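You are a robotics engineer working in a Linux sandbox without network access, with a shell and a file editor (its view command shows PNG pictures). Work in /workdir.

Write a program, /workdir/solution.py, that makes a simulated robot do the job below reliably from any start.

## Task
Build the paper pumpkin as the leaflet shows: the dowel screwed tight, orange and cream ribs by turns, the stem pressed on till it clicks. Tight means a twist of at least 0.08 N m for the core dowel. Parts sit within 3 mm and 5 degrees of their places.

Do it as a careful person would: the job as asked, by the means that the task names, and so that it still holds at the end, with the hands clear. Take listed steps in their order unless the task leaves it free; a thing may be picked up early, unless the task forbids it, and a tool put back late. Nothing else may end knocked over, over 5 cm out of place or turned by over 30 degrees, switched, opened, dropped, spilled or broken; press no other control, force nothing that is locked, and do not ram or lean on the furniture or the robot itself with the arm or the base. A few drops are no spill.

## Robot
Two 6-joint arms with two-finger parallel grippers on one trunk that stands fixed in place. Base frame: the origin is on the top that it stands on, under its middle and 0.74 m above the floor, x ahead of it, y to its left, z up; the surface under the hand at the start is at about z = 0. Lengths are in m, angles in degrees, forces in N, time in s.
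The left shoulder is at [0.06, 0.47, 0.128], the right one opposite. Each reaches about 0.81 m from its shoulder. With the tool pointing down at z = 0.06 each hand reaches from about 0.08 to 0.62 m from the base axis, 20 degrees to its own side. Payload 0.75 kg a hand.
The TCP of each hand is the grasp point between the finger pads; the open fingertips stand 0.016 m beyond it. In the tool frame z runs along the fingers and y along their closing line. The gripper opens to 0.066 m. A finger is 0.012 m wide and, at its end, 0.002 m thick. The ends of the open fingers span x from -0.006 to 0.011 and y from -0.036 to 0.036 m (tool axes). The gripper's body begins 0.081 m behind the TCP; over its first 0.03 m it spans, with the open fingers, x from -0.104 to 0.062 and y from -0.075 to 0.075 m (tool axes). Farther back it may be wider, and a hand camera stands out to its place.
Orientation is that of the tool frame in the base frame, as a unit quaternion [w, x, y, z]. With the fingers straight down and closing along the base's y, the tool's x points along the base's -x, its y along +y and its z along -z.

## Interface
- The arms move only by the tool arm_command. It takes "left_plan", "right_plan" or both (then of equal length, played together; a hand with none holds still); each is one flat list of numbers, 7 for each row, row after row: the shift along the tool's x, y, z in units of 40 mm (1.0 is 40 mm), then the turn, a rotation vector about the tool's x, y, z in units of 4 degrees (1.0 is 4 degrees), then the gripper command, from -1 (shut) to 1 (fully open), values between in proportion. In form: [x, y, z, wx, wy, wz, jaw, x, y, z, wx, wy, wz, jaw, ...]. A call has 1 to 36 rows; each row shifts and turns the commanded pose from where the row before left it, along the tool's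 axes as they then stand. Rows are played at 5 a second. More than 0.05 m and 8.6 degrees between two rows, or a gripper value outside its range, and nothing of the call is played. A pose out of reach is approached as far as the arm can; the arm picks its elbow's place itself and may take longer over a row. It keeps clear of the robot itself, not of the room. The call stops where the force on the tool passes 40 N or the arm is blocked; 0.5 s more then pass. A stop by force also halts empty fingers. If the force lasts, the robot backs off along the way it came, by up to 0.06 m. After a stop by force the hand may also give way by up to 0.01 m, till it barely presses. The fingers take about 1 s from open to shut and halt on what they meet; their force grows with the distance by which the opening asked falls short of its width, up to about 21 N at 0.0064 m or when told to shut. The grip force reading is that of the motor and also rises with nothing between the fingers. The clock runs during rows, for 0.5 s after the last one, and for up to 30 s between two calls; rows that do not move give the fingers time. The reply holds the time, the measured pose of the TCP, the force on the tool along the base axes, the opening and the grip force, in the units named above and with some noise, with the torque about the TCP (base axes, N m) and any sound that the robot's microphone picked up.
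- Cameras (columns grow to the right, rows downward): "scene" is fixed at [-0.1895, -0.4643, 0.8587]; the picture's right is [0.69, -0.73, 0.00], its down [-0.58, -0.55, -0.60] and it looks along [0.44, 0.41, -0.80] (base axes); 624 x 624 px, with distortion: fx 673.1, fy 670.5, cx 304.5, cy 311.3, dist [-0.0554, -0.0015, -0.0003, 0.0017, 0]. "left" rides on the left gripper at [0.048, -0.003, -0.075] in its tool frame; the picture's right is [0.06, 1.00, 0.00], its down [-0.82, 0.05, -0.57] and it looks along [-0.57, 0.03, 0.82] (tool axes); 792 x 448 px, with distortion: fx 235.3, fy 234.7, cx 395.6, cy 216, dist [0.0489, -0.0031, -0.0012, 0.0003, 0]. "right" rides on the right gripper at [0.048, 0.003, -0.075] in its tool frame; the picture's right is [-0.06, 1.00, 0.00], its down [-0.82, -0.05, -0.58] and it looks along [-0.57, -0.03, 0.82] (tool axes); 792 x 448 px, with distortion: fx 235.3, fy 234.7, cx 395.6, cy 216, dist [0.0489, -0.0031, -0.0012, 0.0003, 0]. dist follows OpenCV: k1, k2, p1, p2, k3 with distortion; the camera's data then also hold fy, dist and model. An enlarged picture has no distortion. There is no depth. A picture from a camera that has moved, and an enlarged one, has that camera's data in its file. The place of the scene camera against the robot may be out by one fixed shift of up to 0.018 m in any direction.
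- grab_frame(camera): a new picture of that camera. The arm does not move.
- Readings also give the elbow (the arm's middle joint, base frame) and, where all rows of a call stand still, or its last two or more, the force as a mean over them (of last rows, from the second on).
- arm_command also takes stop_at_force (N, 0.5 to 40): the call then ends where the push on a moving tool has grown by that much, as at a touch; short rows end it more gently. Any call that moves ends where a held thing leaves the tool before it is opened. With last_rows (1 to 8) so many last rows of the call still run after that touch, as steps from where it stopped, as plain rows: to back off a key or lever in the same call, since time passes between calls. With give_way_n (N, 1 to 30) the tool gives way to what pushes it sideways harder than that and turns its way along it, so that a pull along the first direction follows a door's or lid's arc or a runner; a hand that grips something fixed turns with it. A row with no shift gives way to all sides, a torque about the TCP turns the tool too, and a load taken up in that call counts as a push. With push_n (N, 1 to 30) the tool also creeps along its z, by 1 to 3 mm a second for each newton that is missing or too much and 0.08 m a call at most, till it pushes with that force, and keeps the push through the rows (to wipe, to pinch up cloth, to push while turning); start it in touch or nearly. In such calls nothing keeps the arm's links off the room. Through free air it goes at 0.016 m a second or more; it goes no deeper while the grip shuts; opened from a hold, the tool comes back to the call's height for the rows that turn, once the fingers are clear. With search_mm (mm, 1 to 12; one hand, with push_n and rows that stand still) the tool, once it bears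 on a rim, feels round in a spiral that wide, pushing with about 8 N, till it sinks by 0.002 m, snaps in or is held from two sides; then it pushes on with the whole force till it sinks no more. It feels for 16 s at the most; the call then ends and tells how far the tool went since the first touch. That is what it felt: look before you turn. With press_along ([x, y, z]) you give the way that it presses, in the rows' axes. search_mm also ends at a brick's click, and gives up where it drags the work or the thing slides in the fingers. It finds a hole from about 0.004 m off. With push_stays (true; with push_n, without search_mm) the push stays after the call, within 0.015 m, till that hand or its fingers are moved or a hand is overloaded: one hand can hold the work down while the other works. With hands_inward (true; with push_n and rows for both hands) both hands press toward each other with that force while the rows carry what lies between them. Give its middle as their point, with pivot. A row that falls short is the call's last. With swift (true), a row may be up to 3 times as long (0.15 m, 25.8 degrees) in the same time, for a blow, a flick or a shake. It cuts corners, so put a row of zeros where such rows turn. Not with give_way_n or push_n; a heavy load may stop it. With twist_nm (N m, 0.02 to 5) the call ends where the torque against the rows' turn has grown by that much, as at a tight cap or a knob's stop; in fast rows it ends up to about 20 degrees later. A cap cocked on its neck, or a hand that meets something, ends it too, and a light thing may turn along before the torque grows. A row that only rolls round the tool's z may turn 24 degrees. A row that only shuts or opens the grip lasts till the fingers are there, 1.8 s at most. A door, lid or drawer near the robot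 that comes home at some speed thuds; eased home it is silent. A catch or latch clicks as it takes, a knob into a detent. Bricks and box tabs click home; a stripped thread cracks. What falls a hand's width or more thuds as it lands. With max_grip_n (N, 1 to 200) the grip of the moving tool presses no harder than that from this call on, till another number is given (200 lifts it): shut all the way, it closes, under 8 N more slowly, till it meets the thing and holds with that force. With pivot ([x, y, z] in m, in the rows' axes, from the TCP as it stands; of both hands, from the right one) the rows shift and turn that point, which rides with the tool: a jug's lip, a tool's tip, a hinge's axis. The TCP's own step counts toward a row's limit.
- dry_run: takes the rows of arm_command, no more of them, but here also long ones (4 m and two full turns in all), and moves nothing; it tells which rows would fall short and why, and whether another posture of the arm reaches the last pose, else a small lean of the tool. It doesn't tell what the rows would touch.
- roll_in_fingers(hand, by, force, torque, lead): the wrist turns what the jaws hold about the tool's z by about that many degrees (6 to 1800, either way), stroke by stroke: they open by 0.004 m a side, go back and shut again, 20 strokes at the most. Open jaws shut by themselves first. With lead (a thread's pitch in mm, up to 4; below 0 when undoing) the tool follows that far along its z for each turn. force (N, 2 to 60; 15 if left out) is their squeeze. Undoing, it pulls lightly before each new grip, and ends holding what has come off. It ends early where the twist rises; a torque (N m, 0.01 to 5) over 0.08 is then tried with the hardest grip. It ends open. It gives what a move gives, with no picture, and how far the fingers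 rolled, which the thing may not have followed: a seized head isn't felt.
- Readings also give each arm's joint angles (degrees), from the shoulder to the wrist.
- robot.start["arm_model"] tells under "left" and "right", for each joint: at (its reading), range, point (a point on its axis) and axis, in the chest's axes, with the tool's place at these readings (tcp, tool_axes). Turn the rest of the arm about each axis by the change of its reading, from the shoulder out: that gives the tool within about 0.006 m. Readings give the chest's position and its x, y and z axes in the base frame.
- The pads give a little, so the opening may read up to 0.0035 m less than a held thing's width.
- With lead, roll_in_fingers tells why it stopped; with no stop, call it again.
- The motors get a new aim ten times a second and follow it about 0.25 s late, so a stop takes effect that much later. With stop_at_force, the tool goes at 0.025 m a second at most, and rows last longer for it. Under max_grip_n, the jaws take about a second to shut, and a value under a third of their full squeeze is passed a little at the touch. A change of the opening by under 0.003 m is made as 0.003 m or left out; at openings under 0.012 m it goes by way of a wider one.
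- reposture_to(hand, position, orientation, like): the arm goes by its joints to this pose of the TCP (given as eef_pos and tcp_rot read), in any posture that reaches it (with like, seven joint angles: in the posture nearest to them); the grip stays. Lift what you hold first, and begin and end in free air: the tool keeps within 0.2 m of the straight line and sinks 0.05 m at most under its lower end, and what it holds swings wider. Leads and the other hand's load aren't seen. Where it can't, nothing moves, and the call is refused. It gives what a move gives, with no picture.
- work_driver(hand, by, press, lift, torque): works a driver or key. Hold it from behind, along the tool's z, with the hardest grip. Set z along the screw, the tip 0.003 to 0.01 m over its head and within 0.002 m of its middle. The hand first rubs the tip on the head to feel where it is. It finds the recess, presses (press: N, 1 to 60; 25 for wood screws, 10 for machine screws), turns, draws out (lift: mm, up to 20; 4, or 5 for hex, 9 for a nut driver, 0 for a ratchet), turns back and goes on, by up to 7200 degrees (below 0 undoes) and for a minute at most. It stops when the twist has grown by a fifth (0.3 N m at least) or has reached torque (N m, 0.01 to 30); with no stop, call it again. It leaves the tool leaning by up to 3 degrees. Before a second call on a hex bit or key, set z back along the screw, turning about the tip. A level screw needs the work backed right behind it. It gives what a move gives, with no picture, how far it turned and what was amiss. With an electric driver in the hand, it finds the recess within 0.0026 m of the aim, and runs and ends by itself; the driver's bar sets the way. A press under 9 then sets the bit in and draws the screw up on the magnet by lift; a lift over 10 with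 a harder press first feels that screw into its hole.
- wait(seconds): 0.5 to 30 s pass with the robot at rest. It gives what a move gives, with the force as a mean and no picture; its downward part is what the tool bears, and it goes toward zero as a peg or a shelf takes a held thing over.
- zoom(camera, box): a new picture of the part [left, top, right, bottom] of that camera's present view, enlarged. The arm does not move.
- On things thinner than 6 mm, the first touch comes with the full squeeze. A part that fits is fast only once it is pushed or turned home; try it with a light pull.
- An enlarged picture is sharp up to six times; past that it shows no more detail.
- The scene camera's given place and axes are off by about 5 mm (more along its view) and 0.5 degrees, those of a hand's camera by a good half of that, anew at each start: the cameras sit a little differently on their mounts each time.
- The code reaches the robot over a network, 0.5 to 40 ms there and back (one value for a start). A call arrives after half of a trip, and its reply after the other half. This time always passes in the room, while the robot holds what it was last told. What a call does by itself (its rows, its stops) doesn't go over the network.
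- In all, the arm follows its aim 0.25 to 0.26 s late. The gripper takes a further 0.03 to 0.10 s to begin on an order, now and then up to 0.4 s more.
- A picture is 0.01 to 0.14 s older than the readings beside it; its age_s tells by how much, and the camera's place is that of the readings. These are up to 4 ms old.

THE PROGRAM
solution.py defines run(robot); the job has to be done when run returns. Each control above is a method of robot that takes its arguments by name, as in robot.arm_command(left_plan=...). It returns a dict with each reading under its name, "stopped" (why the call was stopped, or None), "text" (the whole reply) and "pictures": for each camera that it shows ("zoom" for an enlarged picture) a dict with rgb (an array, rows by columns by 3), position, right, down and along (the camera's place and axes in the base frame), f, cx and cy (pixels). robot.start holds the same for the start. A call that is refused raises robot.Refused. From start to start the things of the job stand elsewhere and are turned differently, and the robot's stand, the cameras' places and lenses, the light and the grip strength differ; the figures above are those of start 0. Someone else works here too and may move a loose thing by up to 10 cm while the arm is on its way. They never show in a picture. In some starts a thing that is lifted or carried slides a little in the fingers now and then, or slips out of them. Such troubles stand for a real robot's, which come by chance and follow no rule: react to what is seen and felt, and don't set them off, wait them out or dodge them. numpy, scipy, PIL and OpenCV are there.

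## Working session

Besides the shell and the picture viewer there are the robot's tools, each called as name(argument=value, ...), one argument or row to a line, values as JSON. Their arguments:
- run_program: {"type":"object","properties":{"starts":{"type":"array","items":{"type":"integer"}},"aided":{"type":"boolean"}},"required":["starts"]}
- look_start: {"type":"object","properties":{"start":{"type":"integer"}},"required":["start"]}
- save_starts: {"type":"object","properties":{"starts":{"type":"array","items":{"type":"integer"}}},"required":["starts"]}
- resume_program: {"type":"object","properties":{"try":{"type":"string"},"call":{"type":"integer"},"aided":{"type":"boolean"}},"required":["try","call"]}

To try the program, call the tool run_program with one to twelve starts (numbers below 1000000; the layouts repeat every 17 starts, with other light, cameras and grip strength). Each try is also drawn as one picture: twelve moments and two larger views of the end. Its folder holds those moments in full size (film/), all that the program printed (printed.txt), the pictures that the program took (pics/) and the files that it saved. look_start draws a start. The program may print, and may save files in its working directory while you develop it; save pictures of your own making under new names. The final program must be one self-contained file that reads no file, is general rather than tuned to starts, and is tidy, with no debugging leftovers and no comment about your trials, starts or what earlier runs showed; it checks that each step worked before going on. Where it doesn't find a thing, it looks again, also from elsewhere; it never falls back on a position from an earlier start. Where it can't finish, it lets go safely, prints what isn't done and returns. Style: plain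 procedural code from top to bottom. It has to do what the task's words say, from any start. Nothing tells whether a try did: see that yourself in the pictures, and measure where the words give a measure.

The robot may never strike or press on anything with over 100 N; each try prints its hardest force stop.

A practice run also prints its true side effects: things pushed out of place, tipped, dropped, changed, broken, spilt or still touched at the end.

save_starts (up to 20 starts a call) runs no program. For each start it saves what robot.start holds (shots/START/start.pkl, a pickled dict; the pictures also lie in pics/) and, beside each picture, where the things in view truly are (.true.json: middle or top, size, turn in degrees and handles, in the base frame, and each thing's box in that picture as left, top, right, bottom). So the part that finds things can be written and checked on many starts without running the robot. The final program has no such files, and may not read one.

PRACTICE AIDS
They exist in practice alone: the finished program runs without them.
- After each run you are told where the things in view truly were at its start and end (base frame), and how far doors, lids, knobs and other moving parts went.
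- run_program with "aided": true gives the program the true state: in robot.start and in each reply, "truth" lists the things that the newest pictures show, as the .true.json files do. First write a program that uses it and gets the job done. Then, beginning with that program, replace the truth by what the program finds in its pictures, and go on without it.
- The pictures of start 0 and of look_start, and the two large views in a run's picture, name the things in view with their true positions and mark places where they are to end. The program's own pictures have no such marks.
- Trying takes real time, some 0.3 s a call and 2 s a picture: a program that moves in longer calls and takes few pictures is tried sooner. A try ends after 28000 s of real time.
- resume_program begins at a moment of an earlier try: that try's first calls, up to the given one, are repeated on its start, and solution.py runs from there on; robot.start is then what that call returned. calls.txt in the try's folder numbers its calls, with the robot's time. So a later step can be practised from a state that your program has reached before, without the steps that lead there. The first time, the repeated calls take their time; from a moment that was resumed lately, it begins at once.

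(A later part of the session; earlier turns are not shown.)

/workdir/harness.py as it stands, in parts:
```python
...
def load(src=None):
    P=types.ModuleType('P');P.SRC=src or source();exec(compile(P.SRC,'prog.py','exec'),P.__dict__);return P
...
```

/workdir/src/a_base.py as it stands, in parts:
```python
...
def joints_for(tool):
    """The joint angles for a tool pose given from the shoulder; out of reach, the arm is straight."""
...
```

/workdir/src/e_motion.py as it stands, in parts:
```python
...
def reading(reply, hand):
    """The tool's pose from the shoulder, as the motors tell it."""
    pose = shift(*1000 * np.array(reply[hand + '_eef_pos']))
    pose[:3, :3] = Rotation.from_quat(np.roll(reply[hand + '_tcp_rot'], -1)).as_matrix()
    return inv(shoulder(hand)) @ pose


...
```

```bash
cd /workdir && cat > an44.py <<'EOF'
from harness import *
P=load();S={}
for f in glob.glob('shots/*/start.pkl'): S[int(f.split('/')[1])]=pickle.load(open(f,'rb'))
for d in glob.glob('runs/04*'):
    m=glob.glob(d+'/k/m*.pkl')
    if m: S[int(d.split('start')[-1])]=pickle.load(open(m[0],'rb'))[1]
for h in P.HANDS:
    A=np.array([s[h+'_joint angles'] for s in S.values()]);print(h,len(A),A.min(0),A.max(0));print(np.sort(A[:,3]).round())
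    A=np.array([s[h+'_eef_pos'] for s in S.values()]);print(A.min(0),A.max(0))
s=S[900000];print(s['left_joint angles'],s['left_eef_pos'],np.degrees(P.joints_for(P.reading(s,'left'))));print([j['range'] for j in s['arm_model']['left']['joints']] if 'joints' in s['arm_model']['left'] else s['arm_model']['left'].keys())
EOF
python3 an44.py
```

```text
left 41 [ 0.1 -4.1  0.  10.3 -0.1 85.4 -0.3] [ 64.4  52.    0.   99.1   0.1 119.2  64.3]
[10. 14. 18. 20. 20. 21. 22. 22. 23. 24. 25. 25. 25. 28. 28. 28. 33. 33. 37. 38. 38. 38. 39. 40. 40. 40. 41. 41. 41. 42. 42. 42. 43. 43. 45. 49. 83. 90. 98. 99. 99.]
[ 0.29 -0.01  0.2 ] [0.4  0.47 0.28]
right 41 [ 14.  -12.3   0.   72.7  -0.1  87.9  14.1] [ 49.2   9.5   0.   97.6   0.3 112.6  49.1]
[73. 74. 75. 75. 76. 76. 77. 78. 78. 79. 79. 80. 80. 80. 80. 80. 80. 80. 82. 82. 83. 83. 84. 84. 85. 86. 86. 86. 86. 86. 86. 87. 88. 89. 89. 90. 91. 93. 96. 97. 98.]
[ 0.27 -0.39  0.22] [ 0.45 -0.2   0.35]
[64.4, 52.0, 0.0, 10.3, 0.1, 119.2, 64.3] [0.2904, -0.0111, 0.2057] [-64.42  49.38  15.44   0.03 116.57 -64.41]
dict_keys(['at', 'range', 'point', 'axis', 'slides', 'tcp', 'tool_axes'])
```

```bash
cd /workdir && ls && wc -l src/*.py
```

```text
__pycache__
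an1.py
an10.py
an11.py
an12.py
an13.py
an14.py
an15.py
an16.py
an17.py
an18.py
an19.py
an2.py
an20.py
an21.py
an22.py
an23.py
an24.py
an25.py
an26.py
an27.py
an28.py
an29.py
an3.py
an30.py
an31.py
an32.py
an33.py
an34.py
an35.py
an4.py
an40.py
an41.py
an42.py
an43.py
an44.py
an5.py
an6.py
an7.py
an8.py
an9.py
at.txt
build.py
cam.py
dev.py
dry.py
dry2.py
dryall.sh
e50.py
e51.py
e52.py
e53.py
e54.py
ed.py
exp_insert.py
harness.py
ins.py
kin.py
lg.py
mock.py
models.py
mont.py
ov.py
pics
plot.py
runs
shots
show.py
sl.py
sol_full.py
sol_mix.py
sol_res.py
solution.py
src
src_old1
src_old2
src_old3
src_old4
src_old5
src_old6
st.py
st2.py
start0
t1.py
tidy_1.py
v
vis.py
  109 src/a_base.py
  108 src/b_shapes.py
  114 src/c_world.py
  266 src/d_vision.py
  258 src/e_motion.py
   88 src/f_start.py
  189 src/g_find.py
  241 src/h_handle.py
  413 src/i_job.py
  106 src/z_run.py
 1892 total
```

```bash
cd /workdir && cat src/a_base.py src/e_motion.py
```

```text
"""Builds the paper pumpkin. Lengths are in mm; angles in degrees unless they are joint angles."""
from itertools import product

import cv2
import numpy as np
from scipy.optimize import least_squares
from scipy.spatial import ConvexHull
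from scipy.spatial.transform import Rotation

X, Y, Z = np.eye(3)
SAME = np.eye(4)
HANDS = {'left': 1, 'right': -1}
OTHER = {'left': 'right', 'right': 'left'}
RANDOM = np.random.default_rng(0)
norm = np.linalg.norm
inv = np.linalg.inv


class Trouble(Exception):
    """A step did not work."""


# ---------------------------------------------------------------- poses

def shift(x, y, z):
    pose = np.eye(4)
    pose[:3, 3] = x, y, z
    return pose


def turn(axis, degrees):
    pose = np.eye(4)
    pose[:3, :3] = cv2.Rodrigues(np.radians(degrees) * np.asarray(axis, float))[0]
    return pose


def motion(twists):
    """The pose, or poses, of [shift, rotation vector]."""
    poses = np.tile(SAME, twists.shape[:-1] + (1, 1))
    poses[..., :3, :3] = Rotation.from_rotvec(twists[..., 3:]).as_matrix()
    poses[..., :3, 3] = twists[..., :3]
    return poses


def twist(pose):
    return np.r_[pose[:3, 3], Rotation.from_matrix(pose[:3, :3]).as_rotvec()]


def adjoint(pose):
    matrix = np.kron(np.eye(2), pose[:3, :3])
    matrix[:3, 3:] = np.cross(pose[:3, 3], pose[:3, :3].T).T
    return matrix


def apply(pose, points):
    return np.asarray(points, float) @ pose[:3, :3].T + pose[:3, 3]


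def unit(vector):
    return vector / (norm(vector, axis=-1, keepdims=True) + 1e-12)


def bearing(vector):
    return np.degrees(np.arctan2(vector[1], vector[0]))


def tilt(pose):
    return np.degrees(np.arccos(np.clip(pose[2, 2], -1, 1)))


def wrap(degrees, period=360):
    return (degrees + period / 2) % period - period / 2


def about(point, rotation):
    return shift(*point) @ rotation @ shift(*-np.asarray(point))


# ---------------------------------------------------------------- arm geometry

AXES = (2, 1, 1, 0, 1, 0)
LOWEST = np.radians([-120, -20, 32, -85, 14, -167])
HIGHEST = np.radians([120, 68, 150, 85, 121, 167])
UPPER_ARM, FOREARM, TOOL = np.hypot(60, 300), 300, 199.8


def links(joints):
    """The poses of the six links and of the tool, from the shoulder."""
    steps = (SAME, SAME, shift(60, 0, 300) @ turn(Y, -90), shift(FOREARM, 0, 0), SAME, SAME)
    poses = [SAME]
    for step, axis, angle in zip(steps, AXES, np.degrees(joints)):
        poses.append(poses[-1] @ step @ turn(SAME[axis, :3], angle))
    return poses[1:] + [poses[-1] @ shift(TOOL, 0, 0) @ turn(Y, 90)]


def joints_for(tool):
    """The joint angles for a tool pose given from the shoulder; out of reach, the arm is straight."""
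    wrist = apply(tool, [0, 0, -TOOL])
    bend = np.arccos(np.clip((wrist @ wrist - UPPER_ARM ** 2 - FOREARM ** 2) / (2 * UPPER_ARM * FOREARM), -1, 1))
    crook = np.arctan2(60, 300)
    waist = np.arctan2(wrist[1], wrist[0])
    shoulder = (np.arctan2(norm(wrist[:2]), wrist[2]) - crook
                - np.arctan2(FOREARM * np.sin(bend), UPPER_ARM + FOREARM * np.cos(bend)))
    forearm = turn(Z, np.degrees(waist)) @ turn(Y, np.degrees(shoulder + bend + crook) - 90)
    rest = forearm.T @ tool @ turn(Y, -90)
    return np.array([waist, shoulder, bend + crook, np.arctan2(rest[1, 0], -rest[2, 0]),
                     np.arccos(np.clip(rest[0, 0], -1, 1)), np.arctan2(rest[0, 1], rest[0, 2])])


# ---------------------------------------------------------------- moving

SLACK = np.radians([5, 2, 1.5, 5, 3, 5])
USUAL_BIAS = np.radians([0, .5, -.35, 0, -.1, 0])
STIFFNESS = np.array([43e3, 265e3, 227e3, 78e3, 37e3, 10e3])


def shoulder(hand):
    return shift(60, 470 * HANDS[hand], 128)


def reading(reply, hand):
    """The tool's pose from the shoulder, as the motors tell it."""
    pose = shift(*1000 * np.array(reply[hand + '_eef_pos']))
    pose[:3, :3] = Rotation.from_quat(np.roll(reply[hand + '_tcp_rot'], -1)).as_matrix()
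    return inv(shoulder(hand)) @ pose


def note(reply):
    """Takes in the readings of a reply."""
    LINK.update(reply=reply, clicked=LINK['clicked'] or 'snap' in reply['text'] or 'click' in reply['text'])
    for hand in HANDS:
        ARM[hand].update(joints=joints_for(reading(reply, hand)), width=1000 * reply[hand + '_gripper_width'],
                         force=np.array(reply.get(hand + '_mean force', reply[hand + '_ft_force'])),
                         torque=np.array(reply[hand + '_ft_torque']))
        assume(hand, hand + ' foot', SAME, (.2, .2, .2, .07, .07, .07))
    return reply


def posture(hand, tool):
    """The joint readings at which the tool truly has this pose in the room."""
    joints = joints_for(inv(POSE[hand + ' foot']) @ tool) - ZEROS[hand]
    return np.radians(wrap(np.degrees(joints)))


def within_limits(hand, tool):
    return np.clip(posture(hand, tool), LOWEST - SLACK, HIGHEST + SLACK)


def tool_at(hand, joints):
    return POSE[hand + ' foot'] @ links(joints + ZEROS[hand])[-1]


def leeway(hand, tool):
    """How many degrees the joints stay short of their limits; below 0 the pose is out of reach."""
    joints = posture(hand, tool)
    return np.degrees(np.minimum(joints - LOWEST, HIGHEST - joints).min())


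def softness(joints, push=0):
    """How far the joints' aims must lead to bear the arm and push down, and their play from friction."""
    poses = links(joints)
    tip, span = apply(poses[-1], TIP), norm(poses[3][:2, 3] + poses[-1][:2, 3]) / 2
    torques = [pose[:3, axis] @ np.cross(tip - pose[:3, 3], -push * Z) for pose, axis in zip(poses, AXES)]
    lead = torques / STIFFNESS + np.radians([0, -.0035, .0013, 0, 0, 0]) * span
    return lead, np.radians([.15, .3 + .0017 * span, .5, .16, .3, .14])


def aim_at_reading(hand, roughly):
    ARM[hand].update(aim=reading(LINK['reply'], hand), side=np.zeros(6), adrift=roughly)


def rebase(hand):
    """Makes the arm aim just at where it is, since after a stop its aim is known only roughly."""
    reply = LINK['reply']
    aim = reading(reply, hand)
    try:
        note(LINK['robot'].reposture_to(hand=hand, position=reply[hand + '_eef_pos'],
                                        orientation=reply[hand + '_tcp_rot'], like=reply[hand + '_joint angles']))
    except LINK['robot'].Refused:
        return
    log('rebase', hand, np.degrees(ARM[hand]['bias']), ARM[hand]['adrift'])
    ARM[hand].update(aim=aim, side=np.zeros(6), bias=ARM[hand]['bias'] if ARM[hand]['adrift'] else USUAL_BIAS, adrift=False)


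def play(hand, aims, **options):
    """Sends the arm's aim through these poses, a row each. A stop makes both arms aim at where they are."""
    arm, rows = ARM[hand], []
    for aim in aims:
        step = twist(inv(arm['aim']) @ aim)
        for left in range(int(max(norm(step[:3]) / 48, np.degrees(norm(step[3:])) / 8.4)) + 1, 0, -1):
            step = twist(inv(arm['aim']) @ aim) / left
            arm['aim'] = arm['aim'] @ motion(step)
            rows.append([*step[:3] / 40, *np.degrees(step[3:]) / 4, np.clip(arm['opening'] / 33 - 1, -1, 1)])
    for first in range(0, len(rows), 36):
        reply = note(LINK['robot'].arm_command(**{hand + '_plan': np.ravel(rows[first:first + 36]).tolist()}, **options))
        if reply['stopped']:
            for side in HANDS:
                aim_at_reading(side, True)
            if 'torque grew' in reply['text']:
                break
            raise Trouble(f'the {hand} arm was stopped')
        if 'out of reach' in reply['text']:
            aim_at_reading(hand, True)
            raise Trouble(f'the {hand} arm fell short')
        if 'leant' in reply['text']:
            if first + 36 < len(rows):
                aim_at_reading(hand, True)
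            raise Trouble(f'the {hand} arm met something')
    return reply


def drive(hand, postures, push=0, learn=1, **options):
    """Takes the arm through the postures, a row each, leading every joint by its sag and its play.

    In free air, a share of what the arm misses at the end is learnt for the next move."""
    arm, aims = ARM[hand], []
    for before, joints in zip([arm['joints'], *postures], postures):
        lead, spare = softness(joints, push)
        arm['side'] = np.clip(arm['side'] + np.degrees(joints - before) / .03, -1, 1)
        aims.append(links(joints + lead + arm['bias'] + arm['side'] * (spare + arm['play']))[-1])
    reply = play(hand, aims, **options)
    miss = learn * (not arm['adrift']) * np.clip(postures[-1] - arm['joints'], -.03, .03)
    arm['bias'] = arm['bias'] + .33 * miss * abs(arm['side'])
    arm['play'] = np.clip(arm['play'] + .08 * miss * arm['side'], -spare / 2, spare / 2)
    return reply


def paced(postures, pace):
    """Rows along a list of postures, at most about pace mm apart, easing in and out."""
    fine = np.vstack([np.linspace(a, b, 12, endpoint=False) for a, b in zip(postures, postures[1:])] + [postures[-1]])
    poses = [links(joints)[-1] for joints in fine]
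    steps = np.array([twist(inv(a) @ b) for a, b in zip(poses, poses[1:])])
    costs = np.maximum(norm(steps[:, :3], axis=1) / pace, np.degrees(norm(steps[:, 3:], axis=1)) / min(7.5, pace))
    progress = np.r_[0, np.cumsum(costs + 1e-9)]
    count = int(np.ceil(progress[-1] + .9))
    strides = np.minimum(1, .5 * np.minimum(np.arange(count) + 1, count - np.arange(count)))
    marks = np.cumsum(strides) / strides.sum() * progress[-1]
    return list(np.transpose([np.interp(marks, progress, column) for column in fine.T]))


def surroundings(hand, ignore=(), extra=()):
    """The points and solids of all that this hand must not touch."""
    parts = thing_parts([name for name in THINGS if name not in family(hand) and name not in ignore])
    parts += arm_parts(OTHER[hand]) * (OTHER[hand] not in ignore) + [(POSE[hand + ' foot'], FOOT)] + list(extra)
    room = [np.array([[0., 0, 1, -LINK['floor']]]), np.array([[0., 1, 0, 610]])]
    return points_of(parts, 6), solids_of(parts) + room


def bare_clearance(tool, around, width, load=()):
    """The room left round a hand at a pose."""
    parts = hand_parts(tool, width) + [(tool @ POSE[name], SHAPES[KIND[name]]) for name in load]
    points = points_of(parts)
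    near = around[0][((around[0] > points.min(0) - 30) & (around[0] < points.max(0) + 30)).all(1)]
    return min(distance(points, around[1]), distance(near, solids_of(parts)) if len(near) else 60)


def clearance(hand, tool, around):
    """The room left round the hand, and what it holds, at a pose."""
    return bare_clearance(tool, around, max(ARM[hand]['width'], ARM[hand]['opening']), children(hand))


def raised(hand, tool, height, spare=0):
    """The pose that much higher, leaning toward the shoulder as far as the reach demands."""
    tool = shift(0, 0, height) @ tool
    hinge = unit(np.cross(tool[:3, 3] - shoulder(hand)[:3, 3], Z))
    for _ in range(40):
        joints = posture(hand, tool)
        if np.degrees(min(joints[2] - LOWEST[2], HIGHEST[4] - joints[4])) > spare:
            break
        tool = about(apply(tool, [0, 0, 60]), turn(hinge, 1)) @ tool
    return tool


def room_along(hand, postures, around):
    """The least clearance on the way through these postures."""
    room = 60
    for start, end in zip(postures, postures[1:]):
        way = np.linspace(start, end, 3 + int(np.max(abs(end - start) * [25, 25, 20, 15, 15, 6])))
        for joints in way[RANDOM.permutation(len(way))]:
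            room = min(room, clearance(hand, tool_at(hand, joints), around))
            if room < 8:
                return room
    return room


def travel(hand, tool, pace=30):
    """Goes to a pose through free air: up as far as needed, across (if need be by a detour), and down."""
    if ARM[hand]['adrift'] or abs(ARM[hand]['bias'] - USUAL_BIAS).max() > .022:
        rebase(hand)
    around, here = surroundings(hand), where(hand)
    best = -np.inf, None
    for attempt in range(160):
        level = min(here[2, 3], tool[2, 3]) + 20 * (attempt % 16)
        up, down = (column(hand, end, level - end[2, 3]) for end in (here, tool))
        detour = RANDOM.normal(0, (.1, .06, .06, .05, .05, 0)) * np.sqrt(attempt // 16)
        middle = np.clip((up[-1] + down[-1]) / 2 + detour, LOWEST, HIGHEST)
        room = room_along(hand, [up[-1], middle, down[-1]], around)
        if room > best[0] + 2:
            best = room, up[1:] + [middle] + down[::-1]
        if room > 20:
            break
    if best[0] < 8:
        raise Trouble(f'the {hand} hand has no free way')
    drive(hand, paced([ARM[hand]['joints']] + best[1], pace))


def close_up(eye, *names, margin=14):
    points = np.vstack([cloud(name) for name in names])
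    return photograph(eye, np.vstack([points + margin * way for way in (X, Y, Z, -X, -Y, -Z)]), 4)


def glide(hand, tool, pace=8, **options):
    """Goes straight to a pose, leaning where the reach demands it."""
    start = where(hand)
    poses = [start @ motion(twist(inv(start) @ tool) * share) for share in np.linspace(0, 1, 7)[1:]]
    postures = [within_limits(hand, raised(hand, pose, 0, -1.2)) for pose in poses]
    return drive(hand, paced([ARM[hand]['joints']] + postures, pace), **options)


def set_jaws(hand, opening, push=0):
    """Opens or shuts the fingers, with the arm at ease where it is."""
    ARM[hand].update(opening=opening, side=np.zeros(6))
    drive(hand, [ARM[hand]['joints']] * int(2 + abs(opening - ARM[hand]['width']) / 14), push, 0)


def column(hand, tool, height):
    """The postures from a pose straight up."""
    return [within_limits(hand, raised(hand, tool, level)) for level in np.linspace(0, max(height, 0), 6)]


def viewpoint(hand, target, span, azimuth, slant, roll):
    """The tool pose that shows a point above the fingers, from that far off and that way."""
    sight = shift(*target) @ turn(Z, azimuth) @ turn(Y, slant) @ turn(Z, roll - azimuth) @ shift(0, 0, span) @ turn(Y, 180)
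    return sight @ turn(Y, 11) @ shift(*-POSE[hand + ' camera'][:3, 3])


def vantage(hand, points, span, slants=(0, 20, 40), dislike=lambda azimuth, slant: slant / 40, extra=()):
    """The handiest free pose from which the hand's camera sees these points."""
    target, around = (points.min(0) + points.max(0)) / 2, surroundings(hand, extra=extra)
    screens, mount = solids_of(thing_parts(THINGS) + arm_parts(OTHER[hand]), -.3), POSE[hand + ' camera']
    views = []
    for slant in slants:
        for azimuth in range(0, 360, 20) if slant else (0,):
            eye = (viewpoint(hand, target, span, azimuth, slant, 0) @ mount)[:3, 3]
            cost = dislike(azimuth, slant) + 5 * hidden(eye, points, screens).mean()
            for roll in range(0, 360, 30):
                tool = viewpoint(hand, target, span, azimuth, slant, roll)
                if leeway(hand, tool) > 3:
                    views.append((cost + .3 * abs(posture(hand, tool) - ARM[hand]['joints']).max(), len(views), tool))
    for _, _, tool in sorted(views):
        if clearance(hand, tool, around) > 30:
            return tool
    if span > 500:
        raise Trouble(f'the {hand} hand finds no place to look from')
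    return vantage(hand, points, span * 1.25, {*slants, 30, 50}, dislike, extra)


def cloud(name, count=40):
    """Some points of a thing, in the room."""
    points = points_of(thing_parts([name]), 1)
    return points[::len(points) // count + 1]


def park(hand):
    travel(hand, shift(350, 400 * HANDS[hand], 230) @ turn(Y, 180))
```

```bash
cd /workdir && cat src/b_shapes.py src/c_world.py src/f_start.py src/z_run.py
```

```text
# ---------------------------------------------------------------- shapes
# A shape is (edges, solids). A row of edges is a piece of an edge: its middle, its run,
# the normals of its two faces, and whether it is sharp. A solid is the planes of a convex body.

def edge(start, end, normal_a, normal_b, sharp=True):
    count = max(1, round(norm(end - start)))
    middles = start + (np.arange(count)[:, None] + .5) / count * (end - start)
    return np.c_[middles, np.tile([*(end - start) / count, *normal_a, *normal_b, sharp], (count, 1))]


def solid(points):
    return np.unique(ConvexHull(points).equations.round(4), axis=0)


def loft(rings, ends=(True, True)):
    """The body through a stack of outlines, each anticlockwise seen from the next."""
    rings = np.array(rings, float)
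    ahead = np.roll(rings, -1, 1)
    sides = unit(np.cross((ahead - rings)[1:] + (ahead - rings)[:-1], rings[1:] - rings[:-1]))
    faces = [np.tile(-Z, (rings.shape[1], 1)), *sides, np.tile(Z, (rings.shape[1], 1))]
    drawn = [ends[0]] + [True] * (len(rings) - 2) + [ends[1]]
    rows = []
    for level, ring in enumerate(rings):
        for i, corner in enumerate(ring):
            below, above = faces[level][i], faces[level + 1][i]
            if drawn[level]:
                rows.append(edge(corner, ahead[level, i], below, above, below @ above < .75))
            if level < len(sides):
                before = sides[level, i - 1]
                rows.append(edge(corner, rings[level + 1, i], before, above, before @ above < .75))
    return np.vstack(rows), [solid(np.vstack(rings[i:i + 2])) for i in range(len(sides))]


def prism(outline, bottom, top, ends=(True, True)):
    return loft([[(x, y, z) for x, y in outline] for z in (bottom, top)], ends)


def circle(radius, count=32):
    angles = np.arange(count) * 2 * np.pi / count
    return radius * np.c_[np.cos(angles), np.sin(angles)]


def rectangle(x0, x1, y0, y1):
    return [(x0, y0), (x1, y0), (x1, y1), (x0, y1)]


def box(x0, x1, y0, y1, z0, z1):
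    return prism(rectangle(x0, x1, y0, y1), z0, z1)


def lathe(profile, ends=(True, True)):
    return loft([[(x, y, z) for x, y in circle(radius, 24)] for radius, z in profile], ends)


def mouth(outline, z, normal=Z):
    """The rim of a hole in a level face."""
    corners = np.array([(x, y, z) for x, y in outline], float)
    return np.vstack([edge(a, b, normal, normal) for a, b in zip(corners, np.roll(corners, -1, 0))]), []


def moved(pose, shape):
    edges = shape[0].copy()
    edges[:, :12] = (edges[:, :12].reshape(-1, 3) @ pose[:3, :3].T).reshape(-1, 12)
    edges[:, :3] += pose[:3, 3]
    return edges, [planes @ inv(pose) for planes in shape[1]]


def join(*shapes):
    return np.vstack([edges for edges, _ in shapes]), [planes for _, solids in shapes for planes in solids]


PLINTH_TOP, RACK_TOP, STUD, TAB, SHOULDER, DOWEL, RING = 20, 18, 12, 13.3, 100.3, 132.3, 8
RIB_BODY = [(62.4, 0), (69.4, 2), (74.6, 6.1), (79.5, 11.2), (83.4, 16.7), (86.1, 21.4), (89.2, 28.9),
            (91.3, 37), (92.1, 45.1), (92, 51.6), (91.2, 58.1), (89.3, 65.8), (86.4, 73.1), (83.2, 78.8),
            (79.5, 84.1), (74.1, 89.6), (68.9, 93.6), (63.3, 96.7), (57.2, 99.2), (51.3, 100.3), (44.6, 100.6),
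            (38, 99.6), (31, 97.7), (24.6, 95.6), (13.7, 87.7), (13.7, 0)]
RIB_TAB = [(23, 0), (23, -TAB), (52, -TAB), (52, 0)]
TAB_MIDDLE = np.array([37.5, 0, -TAB / 2])
SLOT_MOUTH = mouth([(22.3, -1.85), (52.6, -1.85), (52.6, 1.85), (33, 1.85), (22.3, 0)], PLINTH_TOP)
BLADE = [(66.5, .7), (50.5, 10.7), (43.3, 19.1), (32.9, 16.1), (21.6, 20.1), (15.2, 9.9), (6.8, 7.4)]
BLADE = [(x, -y) for x, y in BLADE[::-1]] + BLADE
STEM = [(10, 0), (10, 11), (8.5, 24), (9.2, 33.7)]
SHAPES = {
    'plinth': join(prism(circle(62, 60), 0, PLINTH_TOP), lathe([(2.9, PLINTH_TOP), (2.9, PLINTH_TOP + STUD)]),
                   *[moved(turn(Z, 36 * i), SLOT_MOUTH) for i in range(10)]),
    'rack': box(-110, 110, -110, 110, 0, RACK_TOP),
    'rib': moved(turn(X, 90), (prism(RIB_BODY + RIB_TAB, -1.5, 1.5)[0],
                               prism(RIB_BODY, -1.5, 1.5)[1] + prism(RIB_TAB, -1.5, 1.5)[1])),
    'dowel': join(lathe([(9, 0), (9, SHOULDER)]), lathe([(4, SHOULDER), (4, DOWEL - 3), (2.2, DOWEL)], (False, True))),
    'crown': (join(prism(circle(23.5 + 1.5 * np.cos(np.arange(60)[:, None] * np.pi / 3), 60), 0, RING),
                   mouth(circle(4.35), RING), mouth(circle(4.35), 0, -Z))[0], prism(circle(22.5, 20), 0, RING)[1]),
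    'leaf': join(lathe([(10, 0), (10, RING)]), prism(BLADE, 5, 7), mouth(circle(4.3), RING), mouth(circle(4.3), 0, -Z)),
    'stem': join(lathe(STEM), mouth(circle(4.5), 0, -Z)),
    'leaflet': moved(turn(Y, 12), box(0, 150, -300, 200, -20, 350)),
    'pole': join(prism(circle(25, 8), 0, 700), prism(circle(58, 8), 0, 70)),
}
FINGER = join(loft([[(x, y, z) for x, y in outline] for outline, z in (
                  (rectangle(-23, 22, 4.7, 19), -39.5), (rectangle(-1, 10.5, 0, 2), 16))]),
              loft([[(x, y, z) for x, y in outline] for outline, z in (
                  (rectangle(-28, 25, 6, 28), -81), (rectangle(-30, 31, 6, 23), -55),
                  (rectangle(-27, 29, 5, 21), -47), (rectangle(-23, 22, 4.7, 19), -39.5))]))
PALM = join(box(-27, 27, -75, 75, -112, -81), box(-30, 30, -26, 26, -225, -112), box(-110, -27, -24, 24, -142, -95))
TIP = np.array([4.7, 0, 16])
LENS = box(34, 64, -11, 11, -96, -68)
FOREARM_SHAPE = box(-20, FOREARM + 20, -40, 40, -28, 28)
FOOT = join(prism(circle(112, 12), -128, -115), prism(circle(85, 12), -115, -85), prism(circle(122, 16), -85, 30))


# ---------------------------------------------------------------- what is known
# Each thing has a pose on its parent (None is the table). The arms' own errors (foot, joint
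# zeros, camera mount) are kept in the same way, and one Kalman filter covers them all.

RIBS = {'left': [f'orange rib {i}' for i in range(1, 6)], 'right': [f'cream rib {i}' for i in range(1, 6)]}
LEAVES = ['leaf 1', 'leaf 2']
THINGS = ['plinth', 'left rack', 'right rack', 'dowel', *RIBS['left'], *RIBS['right'], 'crown', *LEAVES,
          'stem', 'leaflet', 'pole']
KIND = {name: next(word for word in name.split() if word in SHAPES) for name in THINGS}
BLOCKS = [hand + part for hand in HANDS for part in (' foot', ' zeros', '', ' camera')] + THINGS
SPAN = {name: slice(6 * i, 6 * i + 6) for i, name in enumerate(BLOCKS)}
COVARIANCE = np.zeros((6 * len(BLOCKS), 6 * len(BLOCKS)))
POSE, PARENT, ZEROS, HOME, PLACE, LAST_SEEN, DONE = {}, {}, {}, {}, {}, {}, set()
ARM = {hand: {} for hand in HANDS}
LINK = {}


def loosen(name, doubt, axes=SAME):
    """Adds to the doubt about a pose: mm along and degrees about three axes, given from the thing."""
    spread = adjoint(axes) * np.r_[doubt[:3], np.radians(doubt[3:])]
    COVARIANCE[SPAN[name], SPAN[name]] += spread @ spread.T


def assume(name, parent, pose, doubt, axes=SAME):
    PARENT[name], POSE[name] = parent, pose
    COVARIANCE[SPAN[name]] = COVARIANCE[:, SPAN[name]] = 0
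    loosen(name, doubt, axes)


def forget(name):
    if name in POSE:
        LAST_SEEN[name] = cloud(name).mean(0)
        del POSE[name], PARENT[name]


def snapshot():
    return dict(POSE), dict(ZEROS), COVARIANCE.copy()


def recall(known):
    POSE.update(known[0])
    ZEROS.update(known[1])
    COVARIANCE[:] = known[2]


def children(parent):
    return [name for name in THINGS if name in POSE and PARENT[name] == parent]


def family(name):
    return [name] + [member for child in children(name) for member in family(child)]


def where(name, arms=ARM):
    if name is None:
        return SAME
    if name in HANDS:
        return POSE[name + ' foot'] @ links(arms[name]['joints'] + ZEROS[name])[-1] @ POSE[name]
    return where(PARENT[name], arms) @ POSE[name]


def sway(name, arms=ARM):
    """How a pose in the room follows each number of the filter."""
    if name is None:
        return np.zeros((6, len(COVARIANCE)))
    matrix = sway(PARENT[name], arms)
    matrix[:, SPAN[name]] = adjoint(where(name, arms))
    if name in HANDS:
        poses = links(arms[name]['joints'] + ZEROS[name])
        matrix[:, SPAN[name + ' zeros']] = np.transpose(
            [adjoint(POSE[name + ' foot'] @ pose)[:, 3 + axis] for pose, axis in zip(poses, AXES)])
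    return matrix


def relation(name, observer, arms=ARM):
    """The pose of one thing from another, and how it follows the filter, in the first one's axes."""
    pose = where(name, arms)
    return inv(where(observer, arms)) @ pose, adjoint(inv(pose)) @ (sway(name, arms) - sway(observer, arms))


def hand_parts(tool, width):
    return [(tool @ shift(0, width / 2, 0), FINGER),
            (tool @ np.diag([1, -1, 1, 1]) @ shift(0, width / 2, 0), FINGER), (tool, PALM), (tool, LENS)]


def arm_parts(hand, arms=ARM):
    forearm = POSE[hand + ' foot'] @ links(arms[hand]['joints'] + ZEROS[hand])[2]
    return hand_parts(where(hand, arms), arms[hand]['width']) + [(forearm, FOREARM_SHAPE)]


def thing_parts(names, arms=ARM):
    return [(where(name, arms), SHAPES[KIND[name]]) for name in names if name in POSE]


def solids_of(parts, grow=0):
    return [planes @ inv(pose) - [0, 0, 0, grow] for pose, (_, solids) in parts for planes in solids]


def points_of(parts, spacing=4):
    return np.vstack([apply(pose, edges[edges[:, 12] > 0, :3][::spacing]) for pose, (edges, _) in parts])


def distance(points, solids):
    """About the least distance from the points to the solids; below 0 inside."""
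    middle = (points.min(0) + points.max(0)) / 2
    half = points.max(0) - middle
    bounds = [(planes[:, :3] @ middle + planes[:, 3] - abs(planes[:, :3]) @ half).max() for planes in solids]
    least = 60
    for i in np.argsort(bounds):
        if bounds[i] < least:
            least = min(least, (solids[i][:, :3] @ points.T + solids[i][:, 3:]).max(0).min())
    return least


# ---------------------------------------------------------------- getting to know the arms and the table

def on_table(doubt, degrees):
    return doubt, doubt, 0, 0, 0, degrees


def begin(robot):
    LINK.update(robot=robot, floor=150, clicked=False)
    POSE.clear()
    DONE.clear()
    note(robot.start)
    for hand in HANDS:
        camera, tool = lens_pose(robot.start['pictures'][hand]), reading(robot.start, hand)
        assume(hand + ' foot', None, shoulder(hand), (5, 5, 5, .4, .4, .4))
        assume(hand + ' camera', hand, inv(shoulder(hand) @ tool) @ camera, (3, 3, 5, .35, .35, .35))
        COVARIANCE[SPAN[hand + ' zeros'], SPAN[hand + ' zeros']] = np.diag(np.radians([2, 1, 1, 4, 2, 4]) ** 2)
        ZEROS[hand] = np.zeros(6)
        ARM[hand].update(opening=66, bias=USUAL_BIAS, play=np.zeros(6))
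        aim_at_reading(hand, False)
    assume('pole', None, SAME, np.zeros(6))
    assume('leaflet', None, shift(480, 0, 0), np.zeros(6))
    assume('plinth', None, shift(340, -40, 0), on_table(50, 12))


def stock_rack(hand):
    """Expects a rack, with its parts, on the hand's own side of the table."""
    rack, side = hand + ' rack', HANDS[hand]
    assume(rack, None, shift(340, 255 * side - 45, 0) @ turn(Z, -90), on_table(30, 12))
    for i, rib in enumerate(RIBS[hand]):
        assume(rib, rack, shift(52 * side - 52.9, 43 * (i - 2), RACK_TOP), (.3, .3, .05, 1, .05, .5))
    if hand == 'left':
        assume('dowel', rack, shift(-60, 45, 4), (.5, .5, .1, 1, 1, .01))
    HOME.update({name: (rack, POSE[name]) for name in children(rack)})


def telling_view(hand, names, boldness):
    """Of some free views of these things, the one whose picture is least certain."""
    around, best = surroundings(hand), []
    while len(best) < 12:
        name = names[RANDOM.integers(len(names))]
        target = apply(where(name), [0, 0, 30])
        home = bearing(shoulder(hand)[:3, 3] - target)
        spin = boldness * RANDOM.uniform(-1, 1, 2)
        tool = viewpoint(hand, target, RANDOM.uniform(270, 370), home + 150 * spin[0], RANDOM.uniform(5, 42),
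                         home + 180 + 170 * spin[1])
        if leeway(hand, tool) > 4 and abs(posture(hand, tool)[3]) < 1 and clearance(hand, tool, around) > 35:
            follows = relation(name, hand + ' camera', {hand: {'joints': posture(hand, tool)}})[1]
            doubt = np.sqrt(np.diag(follows @ COVARIANCE @ follows.T) @ [1, 1, 1, 1e4, 1e4, 1e4])
            best.append((doubt / (6 + abs(posture(hand, tool) - ARM[hand]['joints']).max()), tool))
    return max(best, key=lambda pair: pair[0])[1]


def find_rack(hand):
    """Looks for the hand's rack from above. Its row of ribs also fits one place on, so that is tried too."""
    rack = hand + ' rack'
    for attempt in range(5):
        corners = apply(where(rack), [(x, y, 25) for x, y in rectangle(-110, 110, -110, 110)])
        travel(hand, vantage(hand, corners, 440, (0, 15, 30), lambda azimuth, slant:
                             abs(wrap(azimuth - 140 * attempt)) / 90 + (slant == 0) * 2 if attempt else slant / 30), 40)
        picture = photograph(hand)
        assume(rack, None, POSE[rack], on_table(35, 12))
        if track(picture, rack, .6) >= .6:
            trials = []
            for pose in [POSE[rack] @ shift(0, 43 * step, 0) for step in range(-2, 3)]:
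                assume(rack, None, pose, on_table(60, 12))
                trials.append((track(picture, rack, 2, False), len(trials), pose))
            POSE[rack] = max(trials)[2]
            if track(picture, rack, .7, False) >= .7:
                return
    raise Trouble(f'the {rack} is not to be found')


def calibrate(hand):
    """Learns the arm's errors from views of the plinth and of its rack."""
    known, good = ['plinth'], 0
    for _ in range(24):
        travel(hand, telling_view(hand, known, min(1, .15 + .25 * good)), 40)
        picture = photograph(hand)
        good += max([track(picture, name, .62) for name in known]) >= .62
        if good == 3 and len(known) == 1:
            stock_rack(hand)
            find_rack(hand)
            known.append(hand + ' rack')
        if good == 10:
            return
    raise Trouble(f'the {hand} hand does not find the plinth')




def recover():
    """Draws the hands back and takes stock after something went wrong."""
    for hand in HANDS:
        draw_back(hand)
    find_plinth()


def draw_back(hand):
    """Checks what the hand holds, and lifts it out of tight places."""
    for name in children(hand):
        if name == 'plinth':
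            set_jaws(hand, 22)
            attach(name, None)
        elif not holding(hand):
            forget(name)
    if clearance(hand, where(hand), surroundings(hand)) < 25:
        glide(hand, raised(hand, where(hand), 45), learn=0)


def straighten_leaves():
    """Turns the leaves back where pressing the stem on has shifted them."""
    pushes = []
    for attempt in range(9):
        for hand in HANDS:
            watch(hand, 'stem', (25, 35) if attempt % 3 == 2 else (45, 55, 65))
        seen = True
        for name in LEAVES:
            assume(name, 'plinth', PLACE[name] @ turn(Z, misfit(name)[5]), np.zeros(6))
            seen &= inspect(name, (.3, .3, .5, .7, .7, 2))
            log('RESULT', name, seen, misfit(name))
        worst = max(LEAVES, key=lambda name: abs(misfit(name)[5]))
        angle = misfit(worst)[5]
        if seen and abs(angle) < 2.2 + .2 * attempt:
            return
        if seen:
            turn_leaf(worst, .7 * (pushes.count((worst, angle > 0)) - pushes.count((worst, angle < 0))))
            pushes.append((worst, angle > 0))
    raise Trouble('the leaves do not point the right way')


def build():
    for group in STEPS:
        waiting, troubles, shaken = list(group), 0, False
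        while waiting:
            try:
                if shaken:
                    recover()
                mount(waiting[0])
                waiting, shaken = waiting[1:], False
            except Trouble as trouble:
                log('TROUBLE', waiting[0], trouble)
                mark('trouble')
                troubles, shaken = troubles + 1, True
                if troubles > 4 + len(group):
                    raise
                print(f'Trying again: {trouble}.')
                if waiting[0] not in POSE:
                    waiting = waiting[1:] + waiting[:1]


def persist(step, *arguments):
    """Takes a step, and tries it twice more if it goes wrong."""
    for _ in range(2):
        try:
            return step(*arguments)
        except Trouble as trouble:
            log('TROUBLE', step.__name__, trouble)
            print(f'Trying again: {trouble}.')
    return step(*arguments)


def clear_away(hand):
    """Sets down what the hand still holds, and takes the hand away."""
    draw_back(hand)
    for name in children(hand):
        put_aside(name)
    ARM[hand]['opening'] = 66
    park(hand)


def run(robot):
    begin(robot)
    try:
        persist(park, 'right')
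        for hand in HANDS:
            persist(calibrate, hand)
            persist(park, hand)
        place_leaflet()
        LINK.update(floor=0, spot=work_spot())
        mark('cal')
        persist(find, ['crown', *LEAVES, 'stem'])
        mark('found')
        build()
        persist(straighten_leaves)
        print('The pumpkin is built.')
    except (Trouble, robot.Refused) as trouble:
        log('GIVE UP', __import__('traceback').format_exc())
        missing = [name for group in STEPS for name in group if name not in DONE]
        print(f'Giving up: {trouble}. Not done: {", ".join(missing) or "the last check"}.')
    for hand in sorted(HANDS, key=lambda side: -where(side)[2, 3]):
        try:
            persist(clear_away, hand)
        except (Trouble, robot.Refused) as trouble:
            print(f'The {hand} hand is not clear: {trouble}.')
```

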